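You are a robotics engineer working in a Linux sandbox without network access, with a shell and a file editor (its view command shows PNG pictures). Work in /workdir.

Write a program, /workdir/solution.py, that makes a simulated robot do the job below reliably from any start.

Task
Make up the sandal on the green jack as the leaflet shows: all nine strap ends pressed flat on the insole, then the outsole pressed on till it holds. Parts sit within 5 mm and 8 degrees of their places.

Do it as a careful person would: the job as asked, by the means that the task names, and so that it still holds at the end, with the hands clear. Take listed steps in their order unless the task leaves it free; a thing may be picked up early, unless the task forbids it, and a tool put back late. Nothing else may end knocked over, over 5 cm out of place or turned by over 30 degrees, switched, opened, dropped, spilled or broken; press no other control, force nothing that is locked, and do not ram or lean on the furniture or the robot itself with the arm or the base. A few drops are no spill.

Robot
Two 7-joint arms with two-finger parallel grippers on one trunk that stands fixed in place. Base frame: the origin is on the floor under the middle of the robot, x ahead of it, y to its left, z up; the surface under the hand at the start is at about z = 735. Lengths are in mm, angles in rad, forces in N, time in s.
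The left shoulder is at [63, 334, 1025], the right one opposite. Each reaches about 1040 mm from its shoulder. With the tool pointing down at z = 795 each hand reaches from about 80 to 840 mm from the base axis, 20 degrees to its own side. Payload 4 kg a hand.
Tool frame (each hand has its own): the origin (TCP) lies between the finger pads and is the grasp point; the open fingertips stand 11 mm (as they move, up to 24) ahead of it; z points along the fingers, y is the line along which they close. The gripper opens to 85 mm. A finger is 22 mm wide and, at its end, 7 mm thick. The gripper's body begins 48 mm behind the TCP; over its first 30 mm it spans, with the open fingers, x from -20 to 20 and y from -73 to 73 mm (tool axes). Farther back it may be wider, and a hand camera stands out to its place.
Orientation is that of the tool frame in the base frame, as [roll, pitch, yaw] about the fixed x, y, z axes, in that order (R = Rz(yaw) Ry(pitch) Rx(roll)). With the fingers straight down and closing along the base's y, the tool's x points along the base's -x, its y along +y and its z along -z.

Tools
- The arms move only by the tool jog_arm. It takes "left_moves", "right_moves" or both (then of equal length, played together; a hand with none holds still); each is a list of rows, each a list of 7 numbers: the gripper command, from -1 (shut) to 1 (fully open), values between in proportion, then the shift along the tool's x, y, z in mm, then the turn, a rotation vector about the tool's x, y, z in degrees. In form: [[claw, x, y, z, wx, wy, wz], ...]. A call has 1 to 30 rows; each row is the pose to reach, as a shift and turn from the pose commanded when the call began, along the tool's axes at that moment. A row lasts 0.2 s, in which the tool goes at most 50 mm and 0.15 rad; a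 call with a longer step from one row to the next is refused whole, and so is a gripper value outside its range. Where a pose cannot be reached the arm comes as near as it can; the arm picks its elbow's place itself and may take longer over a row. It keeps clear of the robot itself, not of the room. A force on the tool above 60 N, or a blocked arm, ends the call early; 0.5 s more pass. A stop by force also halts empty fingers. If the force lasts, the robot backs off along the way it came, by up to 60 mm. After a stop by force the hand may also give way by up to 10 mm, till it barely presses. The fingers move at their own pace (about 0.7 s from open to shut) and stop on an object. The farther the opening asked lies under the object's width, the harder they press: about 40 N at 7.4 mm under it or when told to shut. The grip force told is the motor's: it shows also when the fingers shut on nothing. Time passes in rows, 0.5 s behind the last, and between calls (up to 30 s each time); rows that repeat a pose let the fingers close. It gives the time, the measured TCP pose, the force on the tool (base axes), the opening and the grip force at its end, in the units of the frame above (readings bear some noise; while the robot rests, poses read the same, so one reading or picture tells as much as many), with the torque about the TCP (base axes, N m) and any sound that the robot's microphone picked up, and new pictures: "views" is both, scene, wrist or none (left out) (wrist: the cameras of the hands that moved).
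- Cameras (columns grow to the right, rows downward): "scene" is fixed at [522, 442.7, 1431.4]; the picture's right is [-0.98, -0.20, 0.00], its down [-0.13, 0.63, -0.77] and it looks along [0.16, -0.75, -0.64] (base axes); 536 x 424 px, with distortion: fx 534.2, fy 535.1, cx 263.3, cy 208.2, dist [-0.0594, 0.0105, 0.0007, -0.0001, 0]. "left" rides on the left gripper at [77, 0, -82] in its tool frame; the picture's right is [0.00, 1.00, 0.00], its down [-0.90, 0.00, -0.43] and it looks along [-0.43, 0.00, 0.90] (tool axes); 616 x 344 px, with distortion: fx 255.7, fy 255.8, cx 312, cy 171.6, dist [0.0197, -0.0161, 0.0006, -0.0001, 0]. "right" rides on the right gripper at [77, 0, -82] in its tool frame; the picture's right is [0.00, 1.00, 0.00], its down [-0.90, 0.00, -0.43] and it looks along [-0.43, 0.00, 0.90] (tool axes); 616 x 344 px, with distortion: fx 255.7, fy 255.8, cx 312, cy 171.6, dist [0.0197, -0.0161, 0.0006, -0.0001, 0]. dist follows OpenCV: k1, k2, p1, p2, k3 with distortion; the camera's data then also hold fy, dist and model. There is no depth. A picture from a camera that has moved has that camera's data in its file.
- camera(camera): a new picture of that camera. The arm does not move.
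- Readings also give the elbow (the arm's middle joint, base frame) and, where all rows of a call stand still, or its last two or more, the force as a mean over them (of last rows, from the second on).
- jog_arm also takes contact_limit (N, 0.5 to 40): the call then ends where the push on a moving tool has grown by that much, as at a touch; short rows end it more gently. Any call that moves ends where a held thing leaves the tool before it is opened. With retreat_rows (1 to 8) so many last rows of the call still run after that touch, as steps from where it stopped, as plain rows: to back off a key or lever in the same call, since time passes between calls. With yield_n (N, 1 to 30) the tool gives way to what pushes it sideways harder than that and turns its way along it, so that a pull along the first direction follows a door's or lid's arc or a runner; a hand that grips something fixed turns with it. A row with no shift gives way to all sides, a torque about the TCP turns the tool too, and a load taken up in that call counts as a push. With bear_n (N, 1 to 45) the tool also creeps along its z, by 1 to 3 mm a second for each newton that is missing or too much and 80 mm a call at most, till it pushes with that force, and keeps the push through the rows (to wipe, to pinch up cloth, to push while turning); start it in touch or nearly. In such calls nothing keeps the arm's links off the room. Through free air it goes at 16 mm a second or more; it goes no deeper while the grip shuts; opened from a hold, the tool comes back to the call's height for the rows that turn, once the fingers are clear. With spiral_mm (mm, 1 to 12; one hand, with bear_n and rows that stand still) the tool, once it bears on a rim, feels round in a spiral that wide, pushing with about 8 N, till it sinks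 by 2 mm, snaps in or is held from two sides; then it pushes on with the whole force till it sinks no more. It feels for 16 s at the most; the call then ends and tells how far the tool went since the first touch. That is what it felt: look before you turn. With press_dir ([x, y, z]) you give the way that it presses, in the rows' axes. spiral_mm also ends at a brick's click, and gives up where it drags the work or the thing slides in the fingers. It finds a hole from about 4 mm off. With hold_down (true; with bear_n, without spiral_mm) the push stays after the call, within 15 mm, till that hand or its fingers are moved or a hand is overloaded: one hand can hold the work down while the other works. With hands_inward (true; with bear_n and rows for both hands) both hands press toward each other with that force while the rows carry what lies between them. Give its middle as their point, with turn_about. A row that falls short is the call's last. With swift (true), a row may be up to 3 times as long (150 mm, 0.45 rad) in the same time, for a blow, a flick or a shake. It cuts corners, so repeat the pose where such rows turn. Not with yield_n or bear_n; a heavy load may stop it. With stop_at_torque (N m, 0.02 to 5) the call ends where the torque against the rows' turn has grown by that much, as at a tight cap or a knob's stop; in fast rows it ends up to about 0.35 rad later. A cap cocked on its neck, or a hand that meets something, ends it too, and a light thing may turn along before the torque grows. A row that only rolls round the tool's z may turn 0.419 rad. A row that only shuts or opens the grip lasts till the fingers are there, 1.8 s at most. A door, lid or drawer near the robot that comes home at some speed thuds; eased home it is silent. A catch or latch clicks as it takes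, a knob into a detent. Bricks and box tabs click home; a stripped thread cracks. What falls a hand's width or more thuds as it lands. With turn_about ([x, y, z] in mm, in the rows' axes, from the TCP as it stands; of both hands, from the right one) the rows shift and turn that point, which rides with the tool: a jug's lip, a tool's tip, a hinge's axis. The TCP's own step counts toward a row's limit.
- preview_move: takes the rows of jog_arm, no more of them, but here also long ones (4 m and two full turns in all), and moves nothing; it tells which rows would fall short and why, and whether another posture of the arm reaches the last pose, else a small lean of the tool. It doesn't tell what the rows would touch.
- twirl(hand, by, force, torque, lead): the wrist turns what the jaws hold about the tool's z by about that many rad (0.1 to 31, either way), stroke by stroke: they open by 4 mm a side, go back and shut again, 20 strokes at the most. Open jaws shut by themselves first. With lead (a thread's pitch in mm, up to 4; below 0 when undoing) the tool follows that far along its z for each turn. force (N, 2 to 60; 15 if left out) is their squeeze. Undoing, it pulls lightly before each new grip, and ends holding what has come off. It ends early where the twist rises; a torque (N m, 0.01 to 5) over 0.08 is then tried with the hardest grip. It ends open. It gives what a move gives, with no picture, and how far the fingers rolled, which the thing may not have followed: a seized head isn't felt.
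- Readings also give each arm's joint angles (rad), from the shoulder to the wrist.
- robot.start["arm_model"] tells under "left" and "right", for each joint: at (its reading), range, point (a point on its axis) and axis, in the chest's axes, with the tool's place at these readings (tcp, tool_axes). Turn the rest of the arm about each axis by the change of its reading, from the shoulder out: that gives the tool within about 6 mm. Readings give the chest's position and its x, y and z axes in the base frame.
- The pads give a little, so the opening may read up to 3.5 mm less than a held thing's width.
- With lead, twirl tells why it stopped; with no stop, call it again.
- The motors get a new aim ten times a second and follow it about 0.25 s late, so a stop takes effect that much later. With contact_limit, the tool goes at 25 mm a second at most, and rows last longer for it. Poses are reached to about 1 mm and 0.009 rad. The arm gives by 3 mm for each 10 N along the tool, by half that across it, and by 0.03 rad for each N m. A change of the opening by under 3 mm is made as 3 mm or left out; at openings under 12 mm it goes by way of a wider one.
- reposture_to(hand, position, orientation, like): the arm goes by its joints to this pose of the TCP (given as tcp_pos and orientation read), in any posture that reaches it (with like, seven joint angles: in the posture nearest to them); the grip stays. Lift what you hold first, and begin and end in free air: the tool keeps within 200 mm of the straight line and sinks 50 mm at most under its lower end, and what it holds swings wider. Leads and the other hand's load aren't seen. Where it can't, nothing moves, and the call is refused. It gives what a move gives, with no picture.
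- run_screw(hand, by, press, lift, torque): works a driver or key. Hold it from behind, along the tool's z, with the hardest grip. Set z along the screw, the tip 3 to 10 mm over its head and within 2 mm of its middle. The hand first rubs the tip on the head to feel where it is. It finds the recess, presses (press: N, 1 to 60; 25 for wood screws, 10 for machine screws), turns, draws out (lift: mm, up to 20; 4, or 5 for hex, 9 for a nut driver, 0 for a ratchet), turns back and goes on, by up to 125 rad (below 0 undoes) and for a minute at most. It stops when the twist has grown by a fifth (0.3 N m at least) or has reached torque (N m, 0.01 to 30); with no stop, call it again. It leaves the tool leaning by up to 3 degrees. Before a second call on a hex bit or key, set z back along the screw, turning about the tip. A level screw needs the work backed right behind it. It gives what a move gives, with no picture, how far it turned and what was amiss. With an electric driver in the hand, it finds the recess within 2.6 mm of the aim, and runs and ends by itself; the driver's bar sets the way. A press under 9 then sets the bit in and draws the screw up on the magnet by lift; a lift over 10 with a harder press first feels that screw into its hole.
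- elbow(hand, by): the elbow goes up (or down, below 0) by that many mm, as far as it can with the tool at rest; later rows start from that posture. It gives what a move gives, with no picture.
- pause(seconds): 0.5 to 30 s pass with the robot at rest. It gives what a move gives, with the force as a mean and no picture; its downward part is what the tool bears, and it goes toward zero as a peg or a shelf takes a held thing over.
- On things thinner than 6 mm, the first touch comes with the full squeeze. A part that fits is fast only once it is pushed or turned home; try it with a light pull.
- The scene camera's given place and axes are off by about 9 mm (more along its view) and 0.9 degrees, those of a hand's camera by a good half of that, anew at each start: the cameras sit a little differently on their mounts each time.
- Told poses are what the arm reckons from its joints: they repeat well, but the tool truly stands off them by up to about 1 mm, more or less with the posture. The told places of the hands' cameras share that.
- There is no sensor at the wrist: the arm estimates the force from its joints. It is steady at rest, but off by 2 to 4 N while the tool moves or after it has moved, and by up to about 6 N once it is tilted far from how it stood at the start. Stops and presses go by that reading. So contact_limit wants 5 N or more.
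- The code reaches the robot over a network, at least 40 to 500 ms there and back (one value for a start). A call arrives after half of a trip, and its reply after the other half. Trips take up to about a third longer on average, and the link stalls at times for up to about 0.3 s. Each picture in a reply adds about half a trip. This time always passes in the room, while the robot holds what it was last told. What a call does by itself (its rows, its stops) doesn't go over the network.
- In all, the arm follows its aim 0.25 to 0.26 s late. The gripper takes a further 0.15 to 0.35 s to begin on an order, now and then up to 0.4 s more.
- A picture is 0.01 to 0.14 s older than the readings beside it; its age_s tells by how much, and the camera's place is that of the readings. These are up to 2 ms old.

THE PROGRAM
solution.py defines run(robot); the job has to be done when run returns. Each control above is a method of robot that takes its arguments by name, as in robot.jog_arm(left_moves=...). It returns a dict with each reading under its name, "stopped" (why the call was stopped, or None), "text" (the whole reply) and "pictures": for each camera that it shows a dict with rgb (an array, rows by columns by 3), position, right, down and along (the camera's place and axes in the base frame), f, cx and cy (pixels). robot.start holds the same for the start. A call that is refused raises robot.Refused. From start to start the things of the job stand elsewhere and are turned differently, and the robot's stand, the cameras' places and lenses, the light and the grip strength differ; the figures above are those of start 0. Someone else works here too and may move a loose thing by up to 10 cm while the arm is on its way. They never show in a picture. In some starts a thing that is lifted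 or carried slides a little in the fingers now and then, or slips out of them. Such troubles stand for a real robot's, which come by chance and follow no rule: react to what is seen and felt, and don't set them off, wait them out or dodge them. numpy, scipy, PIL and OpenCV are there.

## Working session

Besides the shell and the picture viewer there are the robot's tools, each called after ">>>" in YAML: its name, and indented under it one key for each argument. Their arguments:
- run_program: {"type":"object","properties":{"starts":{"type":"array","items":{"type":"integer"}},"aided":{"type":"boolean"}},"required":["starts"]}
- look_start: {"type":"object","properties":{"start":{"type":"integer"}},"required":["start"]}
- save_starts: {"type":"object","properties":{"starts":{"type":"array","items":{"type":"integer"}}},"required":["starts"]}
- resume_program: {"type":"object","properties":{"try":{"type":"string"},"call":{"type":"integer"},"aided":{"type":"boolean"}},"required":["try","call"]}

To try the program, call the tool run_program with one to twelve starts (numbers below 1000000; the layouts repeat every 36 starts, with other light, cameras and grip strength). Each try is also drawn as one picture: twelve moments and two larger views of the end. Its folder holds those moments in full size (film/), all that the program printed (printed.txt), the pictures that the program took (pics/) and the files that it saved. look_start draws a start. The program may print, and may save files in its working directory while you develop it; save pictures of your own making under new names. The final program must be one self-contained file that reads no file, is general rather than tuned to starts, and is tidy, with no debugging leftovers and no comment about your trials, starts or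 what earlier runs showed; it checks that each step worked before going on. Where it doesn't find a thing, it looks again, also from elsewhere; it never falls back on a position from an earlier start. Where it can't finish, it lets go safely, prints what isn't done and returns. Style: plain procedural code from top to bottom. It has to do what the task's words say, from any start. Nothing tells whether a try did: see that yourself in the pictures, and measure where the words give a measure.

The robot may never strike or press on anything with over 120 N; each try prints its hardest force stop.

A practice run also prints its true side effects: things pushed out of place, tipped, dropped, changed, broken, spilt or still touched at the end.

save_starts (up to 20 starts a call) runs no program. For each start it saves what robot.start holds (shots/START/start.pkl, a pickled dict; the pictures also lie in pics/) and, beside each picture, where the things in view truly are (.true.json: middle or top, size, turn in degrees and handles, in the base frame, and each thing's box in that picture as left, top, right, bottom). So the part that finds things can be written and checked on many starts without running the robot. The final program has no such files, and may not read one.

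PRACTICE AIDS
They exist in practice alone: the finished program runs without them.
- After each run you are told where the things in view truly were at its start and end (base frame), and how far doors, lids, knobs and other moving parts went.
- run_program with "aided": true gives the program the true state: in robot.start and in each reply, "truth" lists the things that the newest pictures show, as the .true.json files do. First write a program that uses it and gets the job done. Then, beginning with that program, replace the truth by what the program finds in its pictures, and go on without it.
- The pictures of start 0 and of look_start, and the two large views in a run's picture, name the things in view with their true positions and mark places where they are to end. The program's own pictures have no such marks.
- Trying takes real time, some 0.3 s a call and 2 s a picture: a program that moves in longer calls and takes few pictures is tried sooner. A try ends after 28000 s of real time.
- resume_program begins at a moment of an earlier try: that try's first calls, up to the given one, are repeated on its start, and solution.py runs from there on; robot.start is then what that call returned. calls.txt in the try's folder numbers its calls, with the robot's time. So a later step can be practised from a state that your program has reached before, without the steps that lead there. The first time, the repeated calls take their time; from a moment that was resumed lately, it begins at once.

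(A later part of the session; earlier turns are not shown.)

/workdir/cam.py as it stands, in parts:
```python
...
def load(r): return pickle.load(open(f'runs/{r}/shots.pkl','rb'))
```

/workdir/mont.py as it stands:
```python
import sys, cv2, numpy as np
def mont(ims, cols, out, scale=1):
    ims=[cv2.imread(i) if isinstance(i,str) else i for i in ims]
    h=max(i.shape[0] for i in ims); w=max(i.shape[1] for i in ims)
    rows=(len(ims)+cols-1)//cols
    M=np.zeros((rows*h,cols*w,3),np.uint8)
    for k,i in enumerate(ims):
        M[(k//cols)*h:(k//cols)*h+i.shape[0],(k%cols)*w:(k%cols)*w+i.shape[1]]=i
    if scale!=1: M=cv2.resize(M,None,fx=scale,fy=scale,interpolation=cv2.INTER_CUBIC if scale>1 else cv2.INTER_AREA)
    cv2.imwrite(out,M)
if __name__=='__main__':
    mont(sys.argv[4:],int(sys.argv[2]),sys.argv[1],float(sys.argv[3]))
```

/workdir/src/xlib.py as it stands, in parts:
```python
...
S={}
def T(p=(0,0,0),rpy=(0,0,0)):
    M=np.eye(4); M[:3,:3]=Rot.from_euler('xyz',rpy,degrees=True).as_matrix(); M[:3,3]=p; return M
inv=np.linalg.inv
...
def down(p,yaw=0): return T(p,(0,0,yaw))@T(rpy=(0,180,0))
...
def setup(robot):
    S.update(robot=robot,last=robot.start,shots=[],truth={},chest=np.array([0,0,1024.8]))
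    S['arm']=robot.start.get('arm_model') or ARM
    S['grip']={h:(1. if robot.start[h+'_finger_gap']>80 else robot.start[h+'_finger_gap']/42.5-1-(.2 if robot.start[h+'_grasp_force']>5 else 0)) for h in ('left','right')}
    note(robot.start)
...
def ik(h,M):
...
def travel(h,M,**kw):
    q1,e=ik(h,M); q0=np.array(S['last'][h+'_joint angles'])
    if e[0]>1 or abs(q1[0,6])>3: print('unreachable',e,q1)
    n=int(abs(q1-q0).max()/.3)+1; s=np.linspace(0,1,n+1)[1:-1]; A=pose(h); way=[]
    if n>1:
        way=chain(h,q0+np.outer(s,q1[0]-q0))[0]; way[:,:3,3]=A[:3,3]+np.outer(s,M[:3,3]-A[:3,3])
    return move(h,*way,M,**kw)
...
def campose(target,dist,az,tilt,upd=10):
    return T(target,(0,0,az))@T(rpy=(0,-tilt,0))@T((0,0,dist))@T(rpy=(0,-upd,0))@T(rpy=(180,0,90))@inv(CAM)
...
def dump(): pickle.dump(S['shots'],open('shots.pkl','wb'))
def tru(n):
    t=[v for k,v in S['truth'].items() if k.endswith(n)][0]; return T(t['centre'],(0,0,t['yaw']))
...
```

View /workdir/v/a.png

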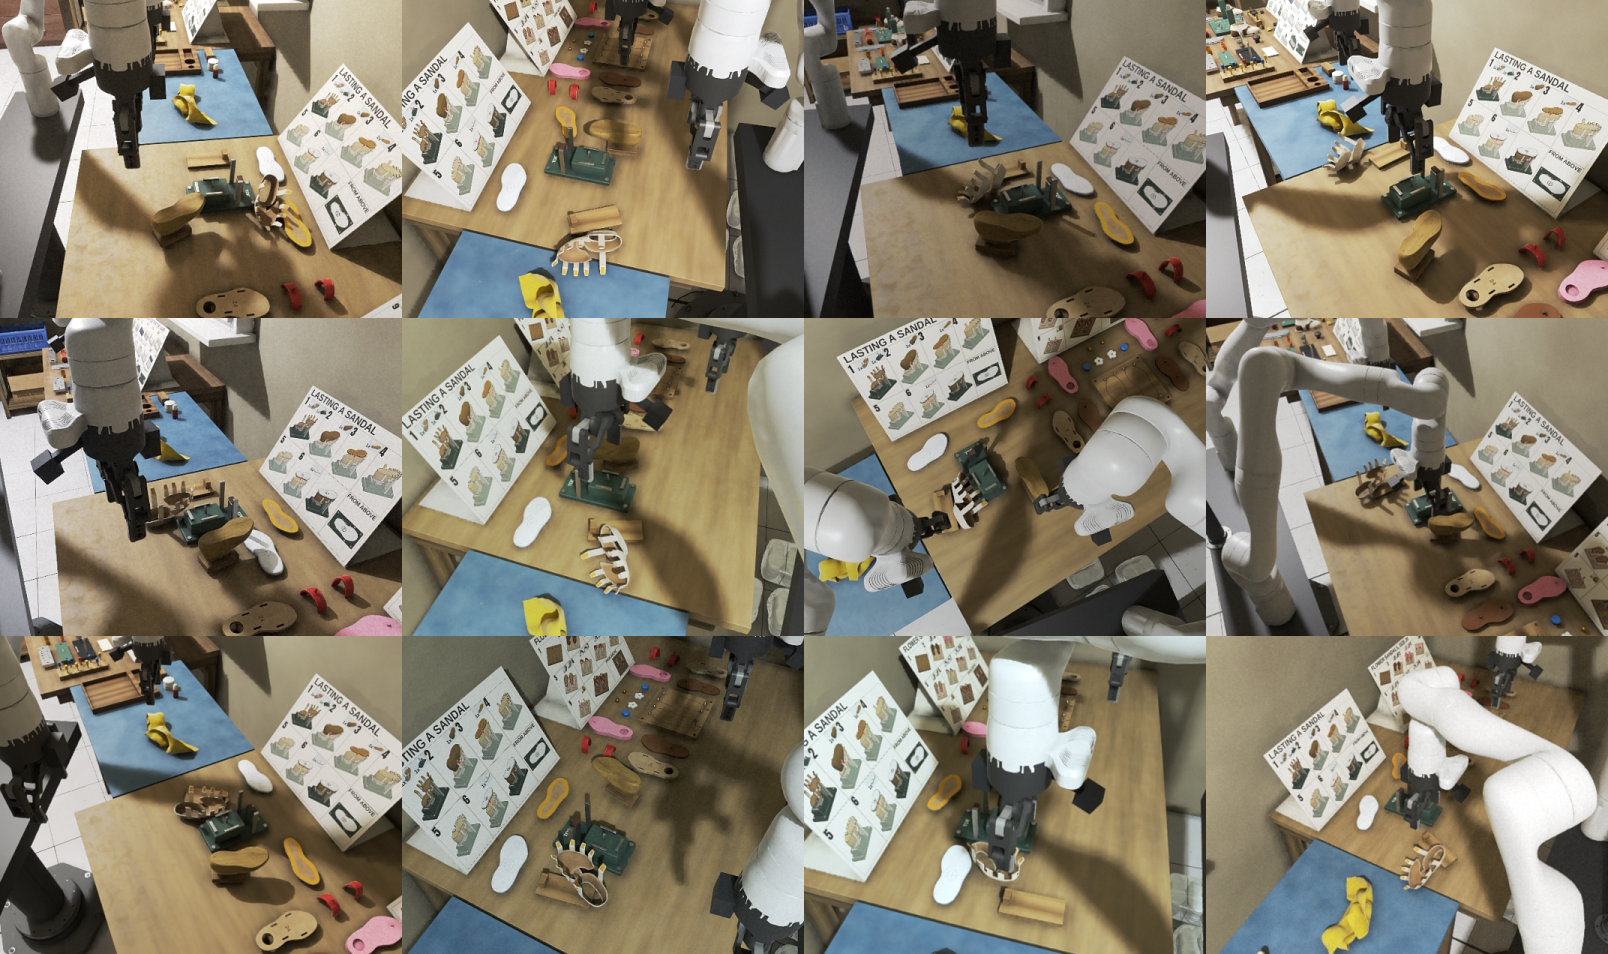

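```bash
cd /workdir && export OMP_NUM_THREADS=1 OPENBLAS_NUM_THREADS=1 && cat > src/c1.py <<'E'
import cv2
def proj(p,X):
    R=np.c_[p['right'],p['down'],p['along']]; c=(np.reshape(X,(-1,3))-p['position'])@R
    return np.c_[p['cx']+p['f']*c[:,0]/c[:,2],p['cy']+p['fy']*c[:,1]/c[:,2]]
def lean(M,target,h,a):
    d=np.array(target[:2])-(60,330 if h=='left' else -330); az=np.degrees(np.arctan2(d[1],d[0]))
    return T(target,(0,0,az))@T(rpy=(0,-a,0))@inv(T(target,(0,0,az)))@M
def view(h,target,dist,az,tilt,side=0,tag=None):
    M0=T(target,(0,0,az))@T(rpy=(side,0,0))@inv(T(target,(0,0,az)))@campose(target,dist,az,tilt,8)
    Ms=np.array([lean(M0,target,h,a) for a in range(0,46,5)])
    q,e=ik(h,Ms); ok=np.nonzero((e<1)&(abs(q[:,6])<2.7))[0]
    if not len(ok): print('no view',h,target,az,tilt,side); return
    M=Ms[ok[0]]; M[2,3]=max(M[2,3],880); S['tag']=tag
    travel(h,M,hold=1,views='wrist'); d=np.array(S['last'][h+'_joint angles'])
    print(tag,h,'lean',5*ok[0],M[:3,3],'q',d,'mine',q[ok[0]])
def run(robot):
    setup(robot)
    travel('left',down((380,380,1030),180)); 
    for x,y in ((480,-400),(700,-400),(700,-130),(480,-130)):
        view('right',(x+40,y,735),380,180,0,tag='survey')
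    travel('right',down((380,-380,1030),180))
    for x,y in ((480,170),(700,170),(700,-60),(480,-60)):
        view('left',(x+40,y,735),380,180,0,tag='survey')
    gx,gy=np.meshgrid(np.arange(380,950,4.),np.arange(-400,300,4.)); P=np.c_[gx.ravel(),gy.ravel(),gx.ravel()*0+760]; acc=0
    for p in S['shots'][3:]:
        uv=proj(p,P).astype(np.float32); c=cv2.remap(p['rgb'],uv[:,0].reshape(gx.shape),uv[:,1].reshape(gx.shape),cv2.INTER_LINEAR).astype(float)
        acc=acc+((c[...,1]>1.12*c[...,0]+2)&(c[...,1]>1.02*c[...,2]))
    acc=cv2.GaussianBlur(acc.astype(np.float32),(0,0),9); k=acc.argmax(); J=np.r_[P[k,:2],775]; print('jack',J)
    for h in ('left','right'):
        for az,tilt,side in ((180,0,0),(100,25,0),(260,25,0),(180,-20,0)): view(h,J,235,az,tilt,side,'jack')
        for n in ('upper','last','insole','outsole'):
            c=tru(n)[:3,3]
            if (c[1]>-90)==(h=='left'):
                for az,tilt,side in ((180,0,0),(180,0,25),(180,0,-25)): view(h,c,235,az,tilt,side,n)
        travel(h,down((380,380 if h=='left' else -380,1030),180))
    for p in S['shots']:
        p['truth']=None
    S['shots'].append(S['truth']); dump()
E
cat src/arm.py src/xlib.py src/c1.py > solution.py
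```

```text
(no output)
```

>>> run_program:
  starts: [0,5]
  aided: true

```text
start 0: the program ran to its end; ended at 113 s after 34 calls; force stops 0; side effects: none; picture: runs/019_start0/film.png
truly, at the start (base frame, mm): moulded upper middle [567.0, -36.0, 769.0], turned -157.0 degrees; drilled last middle [536.0, -341.0, 786.0], turned -38.0 degrees; cemented insole middle [759.0, -328.0, 749.0], turned -123.0 degrees; filled outsole middle [824.0, -131.0, 742.0], turned 102.0 degrees; fifth strap end middle [503.0, -45.0, 810.0], turned to 125.0 degrees (shut 0.0, open 125.0); sixth strap end middle [517.0, -24.0, 810.0], turned to 125.0 degrees (shut 0.0, open 125.0); seventh strap end middle [538.0, -10.0, 810.0], turned to 125.0 degrees (shut 0.0, open 125.0); fourth strap end middle [500.0, -75.0, 810.0], turned to 125.0 degrees (shut 0.0, open 125.0); third strap end middle [527.0, -90.0, 810.0], turned to 125.0 degrees (shut 0.0, open 125.0); eighth strap end middle [580.0, 2.0, 811.0], turned to 125.0 degrees (shut 0.0, open 125.0); second strap end middle [551.0, -84.0, 810.0], turned to 125.0 degrees (shut 0.0, open 125.0); first strap end middle [573.0, -75.0, 810.0], turned to 125.0 degrees (shut 0.0, open 125.0); left footbed middle [593.0, -507.0, 750.0], turned -6.0 degrees; rib rest middle [593.0, -507.0, 741.0], turned -6.0 degrees; peg block middle [517.0, -327.0, 753.0], turned -38.0 degrees; ninth strap end middle [604.0, -57.0, 811.0], turned to 125.0 degrees (shut 0.0, open 125.0)
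truly, at the end (base frame, mm): moulded upper middle [567.0, -36.0, 769.0], turned -157.0 degrees; drilled last middle [536.0, -341.0, 786.0], turned -38.0 degrees; cemented insole middle [759.0, -328.0, 749.0], turned -123.0 degrees; filled outsole middle [824.0, -131.0, 742.0], turned 102.0 degrees; peg block middle [517.0, -327.0, 753.0], turned -38.0 degrees; left footbed middle [593.0, -507.0, 750.0], turned -6.0 degrees; third strap end middle [527.0, -90.0, 810.0], turned to 125.0 degrees (shut 0.0, open 125.0); fourth strap end middle [500.0, -75.0, 810.0], turned to 125.0 degrees (shut 0.0, open 125.0); second strap end middle [551.0, -84.0, 810.0], turned to 125.0 degrees (shut 0.0, open 125.0); fifth strap end middle [503.0, -45.0, 810.0], turned to 125.0 degrees (shut 0.0, open 125.0); polishing cloth middle [660.0, 229.0, 755.0], its own corners [[650.0, 349.0, 738.0], [660.0, 246.0, 736.0], [739.0, 113.0, 736.0], [618.0, 273.0, 748.0]], 20% lying open; first strap end middle [573.0, -75.0, 810.0], turned to 125.0 degrees (shut 0.0, open 125.0); left tread sole middle [583.0, -607.0, 742.0], turned -6.0 degrees; sixth strap end middle [517.0, -24.0, 810.0], turned to 125.0 degrees (shut 0.0, open 125.0); toe rest middle [583.0, -103.0, 753.0], turned -16.0 degrees; ninth strap end middle [604.0, -57.0, 811.0], turned to 125.0 degrees (shut 0.0, open 125.0)
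truly, parts that move: fifth strap end turns from 0 (shut) to 125 (open) degrees: 125 at the start, 125 to 125 on the way, 125 at the end; sixth strap end turns from 0 (shut) to 125 (open) degrees: 125 at the start, 125 to 125 on the way, 125 at the end; seventh strap end turns from 0 (shut) to 125 (open) degrees: 125 at the start, 125 to 125 on the way, 125 at the end; fourth strap end turns from 0 (shut) to 125 (open) degrees: 125 at the start, 125 to 125 on the way, 125 at the end; third strap end turns from 0 (shut) to 125 (open) degrees: 125 at the start, 125 to 125 on the way, 125 at the end; eighth strap end turns from 0 (shut) to 125 (open) degrees: 125 at the start, 125 to 125 on the way, 125 at the end; second strap end turns from 0 (shut) to 125 (open) degrees: 125 at the start, 125 to 125 on the way, 125 at the end; first strap end turns from 0 (shut) to 125 (open) degrees: 125 at the start, 125 to 125 on the way, 125 at the end
-0.8] mine [ 0.9  0.5  0.   1.3  0.2  1.1 -1. ]
jack [ 644. -204.  775.]
jack left lean 0 [ 595.5 -204.   909.4] q [ 0.9  1.1  0.3  0.5 -0.   1.4 -0.8] mine [ 0.9  1.1  0.1  0.5  0.2  1.4 -0.9]
jack left lean 20 [ 609.9 -183.4  912.2] q [ 0.8  1.  -0.   0.6  0.1  1.3  0.6] mine [0.8 1.  0.  0.6 0.1 1.3 0.6]
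jack left lean 10 [ 628.1 -174.7  914. ] q [ 0.7  1.1  0.2  0.5 -0.4  1.3 -2. ] mine [ 0.7  1.1 -0.   0.5 -0.1  1.3 -2. ]
jack left lean 0 [ 552.5 -204.   884.7] q [ 1.3  1.   0.5  1.1  0.3  0.8 -1.2] mine [ 1.1  0.9  0.2  1.1  0.6  0.8 -1.4]
upper left lean 0 [518.5 -36.  903.4] q [ 0.9  0.6  0.2  1.5  0.1  0.8 -0.8] mine [ 0.8  0.6  0.1  1.5  0.2  0.8 -0.9]
upper left lean 0 [518.5  20.8 890.8] q [ 0.3  0.5 -0.3  1.9 -0.3  0.2 -0.3] mine [ 0.3  0.5 -0.3  1.9 -0.4  0.3 -0.2]
upper left lean 0 [518.5 -92.8 890.8] q [ 1.1  1.   0.3  0.8  0.3  1.5 -0.9] mine [ 1.   1.   0.1  0.8  0.4  1.5 -1. ]
jack right lean 0 [ 595.5 -204.   909.4] q [ 0.6  0.5  0.5  1.7 -0.3  0.7 -0. ] mine [ 0.3  0.5  0.   1.7  0.1  0.6 -0.3]
jack right lean 0 [ 646.2 -216.7  917.3] q [ 0.4  0.8  0.7  1.1 -0.6  1.4 -1.2] mine [ 0.1  0.8 -0.   1.1 -0.1  1.3 -1.5]
jack right lean 0 [ 646.2 -191.3  917.3] q [ 0.4  0.8  0.2  1.  -0.   1.4  1.2] mine [0.3 0.8 0.  1.  0.1 1.4 1.1]
jack right lean 0 [ 552.5 -204.   884.7] q [ 0.7  0.5  0.4  2.2 -0.4 -0.1 -0. ] mine [ 0.8  0.5  0.5  2.2 -0.  -0.1 -0.4]
last right lean 0 [ 487.5 -341.   920.4] q [ 0.2  0.3  0.3  2.1 -0.2  0.5  0.2] mine [-0.   0.3 -0.   2.1 -0.   0.5  0.1]
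last right lean 0 [ 487.5 -284.2  907.8] q [ 1.   0.5  0.8  2.   0.3  0.6 -0.5] mine [ 0.6  0.4  0.1  2.   0.7  0.8 -0.9]
last right lean 0 [ 487.5 -397.8  907.8] q [-0.4  0.4  0.2  2.  -0.8  0.9  1.1] mine [-0.6  0.4 -0.1  2.  -0.7  0.8  0.9]
insole right lean 0 [ 710.5 -328.   883.4] q [ 0.2  0.8  0.4  1.4 -0.4  0.8  0.3] mine [ 0.   0.7  0.   1.3  0.   0.7 -0. ]
insole right lean 0 [ 710.5 -271.2  880. ] q [ 0.7  0.9  0.7  1.3 -0.1  0.9 -0.1] mine [ 0.4  0.9  0.2  1.3  0.5  0.9 -0.5]
insole right lean 0 [ 710.5 -384.8  880. ] q [-0.2  0.8  0.2  1.3 -0.8  1.   0.7] mine [-0.4  0.9 -0.2  1.3 -0.5  0.9  0.5]
outsole right lean 0 [ 775.5 -131.   880. ] q [ 0.5  1.   0.5  0.9 -0.4  1.  -0.1] mine [ 0.3  1.   0.   0.9  0.1  1.  -0.3]
outsole right lean 5 [765.3 -76.8 880. ] q [ 0.7  1.2  0.7  0.6 -0.1  1.3 -0.4] mine [ 0.6  1.2  0.1  0.6  0.4  1.3 -0.6]
outsole right lean 0 [ 775.5 -187.8  880. ] q [ 0.1  0.9  0.2  1.1 -0.7  0.9  0.3] mine [-0.   1.  -0.1  1.1 -0.4  0.8  0.1]

start 5: the program ran to its end; ended at 109 s after 34 calls; force stops 0; side effects: none; picture: runs/019_start5/film.png
truly, at the start (base frame, mm): moulded upper middle [533.0, 36.0, 765.0], turned 11.0 degrees; drilled last middle [526.0, -292.0, 786.0], turned 1.0 degrees; cemented insole middle [681.0, -358.0, 749.0], turned -67.0 degrees; filled outsole middle [770.0, -103.0, 742.0], turned -86.0 degrees; peg block middle [503.0, -293.0, 753.0], turned 1.0 degrees; left footbed middle [561.0, -503.0, 750.0], turned -3.0 degrees; rib rest middle [560.0, -503.0, 741.0], turned -3.0 degrees; eighth strap end middle [504.0, 58.0, 810.0], turned to 125.0 degrees (shut 0.0, open 125.0); left toe strap middle [690.0, -505.0, 759.0], turned -3.0 degrees; seventh strap end middle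 [547.0, 64.0, 812.0], turned to 125.0 degrees (shut 0.0, open 125.0); left tread sole middle [555.0, -603.0, 742.0], turned -3.0 degrees; left instep strap middle [765.0, -507.0, 758.0], turned -3.0 degrees; ninth strap end middle [497.0, 80.0, 750.0], turned to 125.0 degrees (shut 0.0, open 125.0); first strap end middle [532.0, 88.0, 744.0], turned to 123.2 degrees (shut 0.0, open 125.0); toe rest middle [539.0, -44.0, 753.0], turned 24.0 degrees; second strap end middle [554.0, 93.0, 743.0], turned to 125.0 degrees (shut 0.0, open 125.0)
truly, at the end (base frame, mm): moulded upper middle [533.0, 36.0, 765.0], turned 11.0 degrees; drilled last middle [526.0, -292.0, 786.0], turned 1.0 degrees; cemented insole middle [681.0, -358.0, 749.0], turned -67.0 degrees; filled outsole middle [770.0, -103.0, 742.0], turned -86.0 degrees; peg block middle [503.0, -293.0, 753.0], turned 1.0 degrees; left footbed middle [561.0, -503.0, 750.0], turned -3.0 degrees; polishing cloth middle [592.0, 236.0, 755.0], its own corners [[577.0, 355.0, 738.0], [592.0, 253.0, 736.0], [677.0, 124.0, 736.0], [548.0, 278.0, 748.0]], 20% lying open; left tread sole middle [555.0, -603.0, 742.0], turned -3.0 degrees; eighth strap end middle [504.0, 58.0, 810.0], turned to 125.0 degrees (shut 0.0, open 125.0); seventh strap end middle [547.0, 64.0, 812.0], turned to 125.0 degrees (shut 0.0, open 125.0); ninth strap end middle [497.0, 80.0, 750.0], turned to 125.0 degrees (shut 0.0, open 125.0); sixth strap end middle [571.0, 70.0, 806.0], turned to 125.0 degrees (shut 0.0, open 125.0); left toe strap middle [690.0, -505.0, 759.0], turned -3.0 degrees; first strap end middle [532.0, 88.0, 744.0], turned to 123.2 degrees (shut 0.0, open 125.0); fifth strap end middle [590.0, 79.0, 792.0], turned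 to 125.0 degrees (shut 0.0, open 125.0); second strap end middle [554.0, 93.0, 743.0], turned to 125.0 degrees (shut 0.0, open 125.0)
truly, parts that move: eighth strap end turns from 0 (shut) to 125 (open) degrees: 125 at the start, 125 to 125 on the way, 125 at the end; seventh strap end turns from 0 (shut) to 125 (open) degrees: 125 at the start, 125 to 125 on the way, 125 at the end; ninth strap end turns from 0 (shut) to 125 (open) degrees: 125 at the start, 125 to 125 on the way, 125 at the end; first strap end turns from 0 (shut) to 125 (open) degrees: 123.2 at the start, 123.2 to 123.2 on the way, 123.2 at the end; second strap end turns from 0 (shut) to 125 (open) degrees: 125 at the start, 125 to 125 on the way, 125 at the end; fifth strap end turns from 0 (shut) to 125 (open) degrees: 125 at the start, 125 to 125 on the way, 125 at the end; fourth strap end turns from 0 (shut) to 125 (open) degrees: 125 at the start, 125 to 125 on the way, 125 at the end; third strap end turns from 0 (shut) to 125 (open) degrees: 125 at the start, 125 to 125 on the way, 125 at the end
 -0.8] mine [ 0.9  0.5  0.   1.3  0.2  1.1 -1. ]
jack [ 600. -196.  775.]
jack left lean 0 [ 551.5 -196.   909.4] q [ 1.1  1.   0.4  0.8 -0.1  1.2 -0.8] mine [ 0.9  1.   0.1  0.8  0.2  1.2 -1. ]
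jack left lean 15 [ 575.6 -182.7  915.2] q [ 0.8  1.1  0.1  0.6 -0.   1.4  0.6] mine [0.8 1.1 0.  0.6 0.1 1.4 0.6]
jack left lean 5 [ 593.4 -174.7  916.1] q [ 0.8  1.1  0.4  0.5 -0.5  1.4 -2. ] mine [ 0.7  1.1 -0.   0.5 -0.1  1.4 -2.1]
jack left lean 0 [ 508.5 -196.   884.7] q [ 1.4  0.9  0.6  1.3  0.2  0.7 -1.2] mine [ 1.2  0.9  0.2  1.3  0.6  0.8 -1.5]
upper left lean 0 [484.5  36.  899.4] q [ 0.9  0.5  0.3  1.8  0.1  0.6 -0.7] mine [ 0.8  0.5  0.1  1.8  0.3  0.7 -0.9]
upper left lean 0 [484.5  92.8 886.8] q [ 0.   0.5 -0.4  2.1 -0.6  0.2  0.1] mine [ 0.   0.5 -0.4  2.1 -0.5  0.2  0.1]
upper left lean 0 [484.5 -20.8 886.8] q [ 1.1  0.8  0.3  1.3  0.3  1.2 -1. ] mine [ 1.   0.8  0.1  1.3  0.5  1.2 -1.1]
jack right lean 0 [ 551.5 -196.   909.4] q [ 0.7  0.5  0.5  1.8 -0.3  0.6 -0. ] mine [ 0.3  0.4  0.   1.8  0.1  0.6 -0.4]
jack right lean 0 [ 602.2 -208.7  917.3] q [ 0.5  0.8  0.8  1.3 -0.7  1.3 -1.1] mine [ 0.1  0.7 -0.   1.3 -0.1  1.2 -1.5]
jack right lean 0 [ 602.2 -183.3  917.3] q [ 0.4  0.7  0.2  1.2 -0.   1.3  1.1] mine [0.3 0.7 0.  1.2 0.1 1.3 1. ]
jack right lean 0 [ 508.5 -196.   884.7] q [ 0.9  0.4  0.6  2.3 -0.3 -0.2 -0.1] mine [ 1.   0.4  0.6  2.3 -0.1 -0.1 -0.3]
last right lean 0 [ 477.5 -292.   920.4] q [ 0.4  0.2  0.4  2.1 -0.1  0.5  0. ] mine [ 0.1  0.2  0.   2.1  0.1  0.5 -0.2]
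last right lean 0 [ 477.5 -235.2  907.8] q [ 1.1  0.5  0.7  2.   0.3  0.7 -0.6] mine [ 0.7  0.4  0.1  2.   0.7  0.8 -1. ]
last right lean 0 [ 477.5 -348.8  907.8] q [-0.3  0.4  0.2  2.1 -0.9  0.8  1. ] mine [-0.5  0.4 -0.1  2.1 -0.8  0.7  0.9]
insole right lean 0 [ 632.5 -358.   883.4] q [ 0.2  0.6  0.4  1.7 -0.4  0.7  0.4] mine [-0.1  0.6 -0.   1.7 -0.   0.6  0.1]
insole right lean 0 [ 632.5 -301.2  880. ] q [ 0.8  0.8  0.8  1.6 -0.1  0.7 -0.1] mine [ 0.4  0.7  0.2  1.6  0.6  0.7 -0.6]
insole right lean 0 [ 632.5 -414.8  880. ] q [-0.3  0.7  0.2  1.5 -0.8  1.   0.9] mine [-0.5  0.7 -0.2  1.5 -0.6  0.8  0.7]
outsole right lean 0 [ 721.5 -103.   880. ] q [ 0.6  0.9  0.5  1.1 -0.4  0.9 -0.1] mine [ 0.4  0.9  0.   1.1  0.1  0.9 -0.4]
outsole right lean 0 [721.5 -46.2 880. ] q [ 0.8  1.2  0.7  0.5 -0.1  1.4 -0.4] mine [ 0.7  1.2  0.1  0.6  0.4  1.4 -0.6]
outsole right lean 0 [ 721.5 -159.8  880. ] q [ 0.2  0.8  0.2  1.3 -0.8  0.8  0.4] mine [-0.   0.8 -0.2  1.3 -0.4  0.7  0.2]
```

```bash
cd /workdir && cat > sv.py <<'E'
import sys,cam,numpy as np
from mont import mont
S=cam.load(sys.argv[1]); I=eval(sys.argv[2])
mont([S[i]['rgb'][:,:,::-1].copy() for i in I],int(sys.argv[3]),'v/a.png',float(sys.argv[4]))
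E
python sv.py 019_start5 "range(3,31,1)" 4 0.72; ls -la runs/019_start5 runs/019_start5/pics | head -30; df -h . | tail -1
```

```text
runs/019_start5:
total 21376
drwxr-xr-x  4 agent agent     4096 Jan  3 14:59 .
drwxr-xr-x 20 agent agent     4096 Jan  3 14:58 ..
-rw-r--r--  1 agent agent      605 Jan  1  1970 calls.txt
drwxr-xr-x  2 agent agent     4096 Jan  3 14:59 film
-rw-r--r--  1 agent agent  1431617 Jan  1  1970 film.png
drwxr-xr-x  2 agent agent     4096 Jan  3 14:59 pics
-rw-r--r--  1 agent agent     3439 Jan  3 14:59 printed.txt
-rw-r--r--  1 agent agent 20414890 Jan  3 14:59 shots.pkl
-rw-r--r--  1 agent agent     9786 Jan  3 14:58 solution.py

runs/019_start5/pics:
total 8972
drwxr-xr-x 2 agent agent   4096 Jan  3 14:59 .
drwxr-xr-x 4 agent agent   4096 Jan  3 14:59 ..
-rw-r--r-- 1 agent agent    271 Jan  1  1970 000_left.json
-rw-r--r-- 1 agent agent 303252 Jan  1  1970 000_left.png
-rw-r--r-- 1 agent agent    275 Jan  1  1970 000_right.json
-rw-r--r-- 1 agent agent 281974 Jan  1  1970 000_right.png
-rw-r--r-- 1 agent agent    273 Jan  1  1970 000_scene.json
-rw-r--r-- 1 agent agent 337224 Jan  1  1970 000_scene.png
-rw-r--r-- 1 agent agent    277 Jan  1  1970 004_right.json
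-rw-r--r-- 1 agent agent 268586 Jan  1  1970 004_right.png
-rw-r--r-- 1 agent agent    276 Jan  1  1970 006_right.json
-rw-r--r-- 1 agent agent 267861 Jan  1  1970 006_right.png
-rw-r--r-- 1 agent agent    276 Jan  1  1970 007_right.json
-rw-r--r-- 1 agent agent 293573 Jan  1  1970 007_right.png
-rw-r--r-- 1 agent agent    276 Jan  1  1970 008_right.json
-rw-r--r-- 1 agent agent 279770 Jan  1  1970 008_right.png
/dev/vda        252G  1.9G   80G   3% /
```

View /workdir/v/a.png

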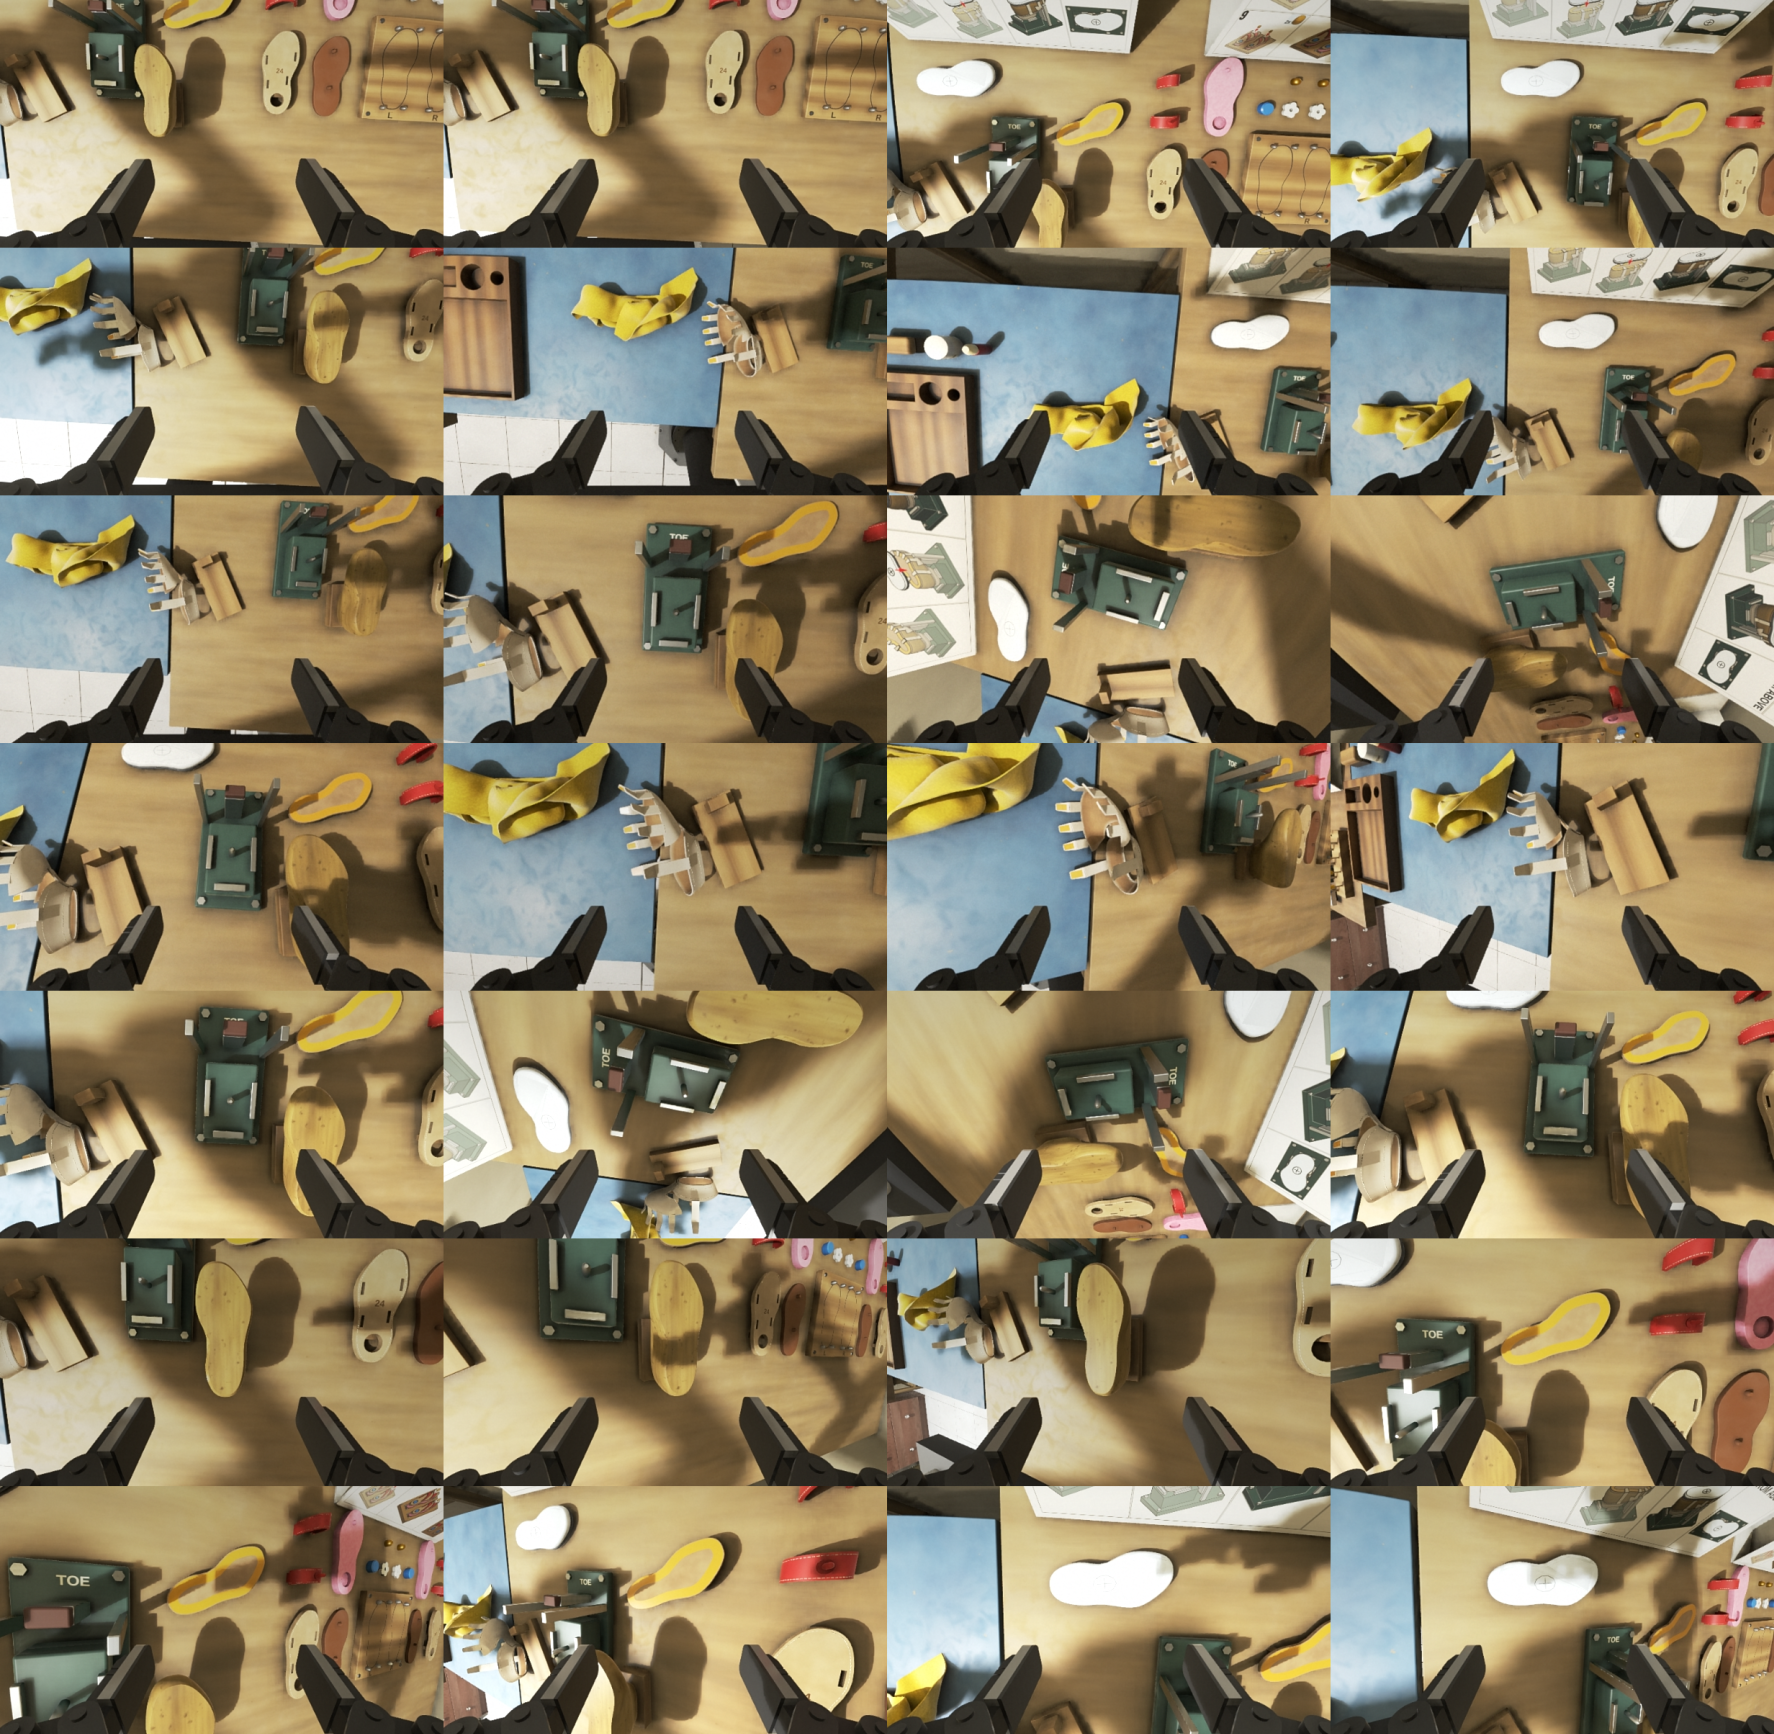

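```bash
cd /workdir && sed -i "s/^    print(tag,h,'lean'.*//; s/travel(h,M,hold=1,views='wrist')/travel(h,M); snap(h,tag)/" src/c1.py && cat src/arm.py src/xlib.py src/c1.py > solution.py
```

```text
(no output)
```

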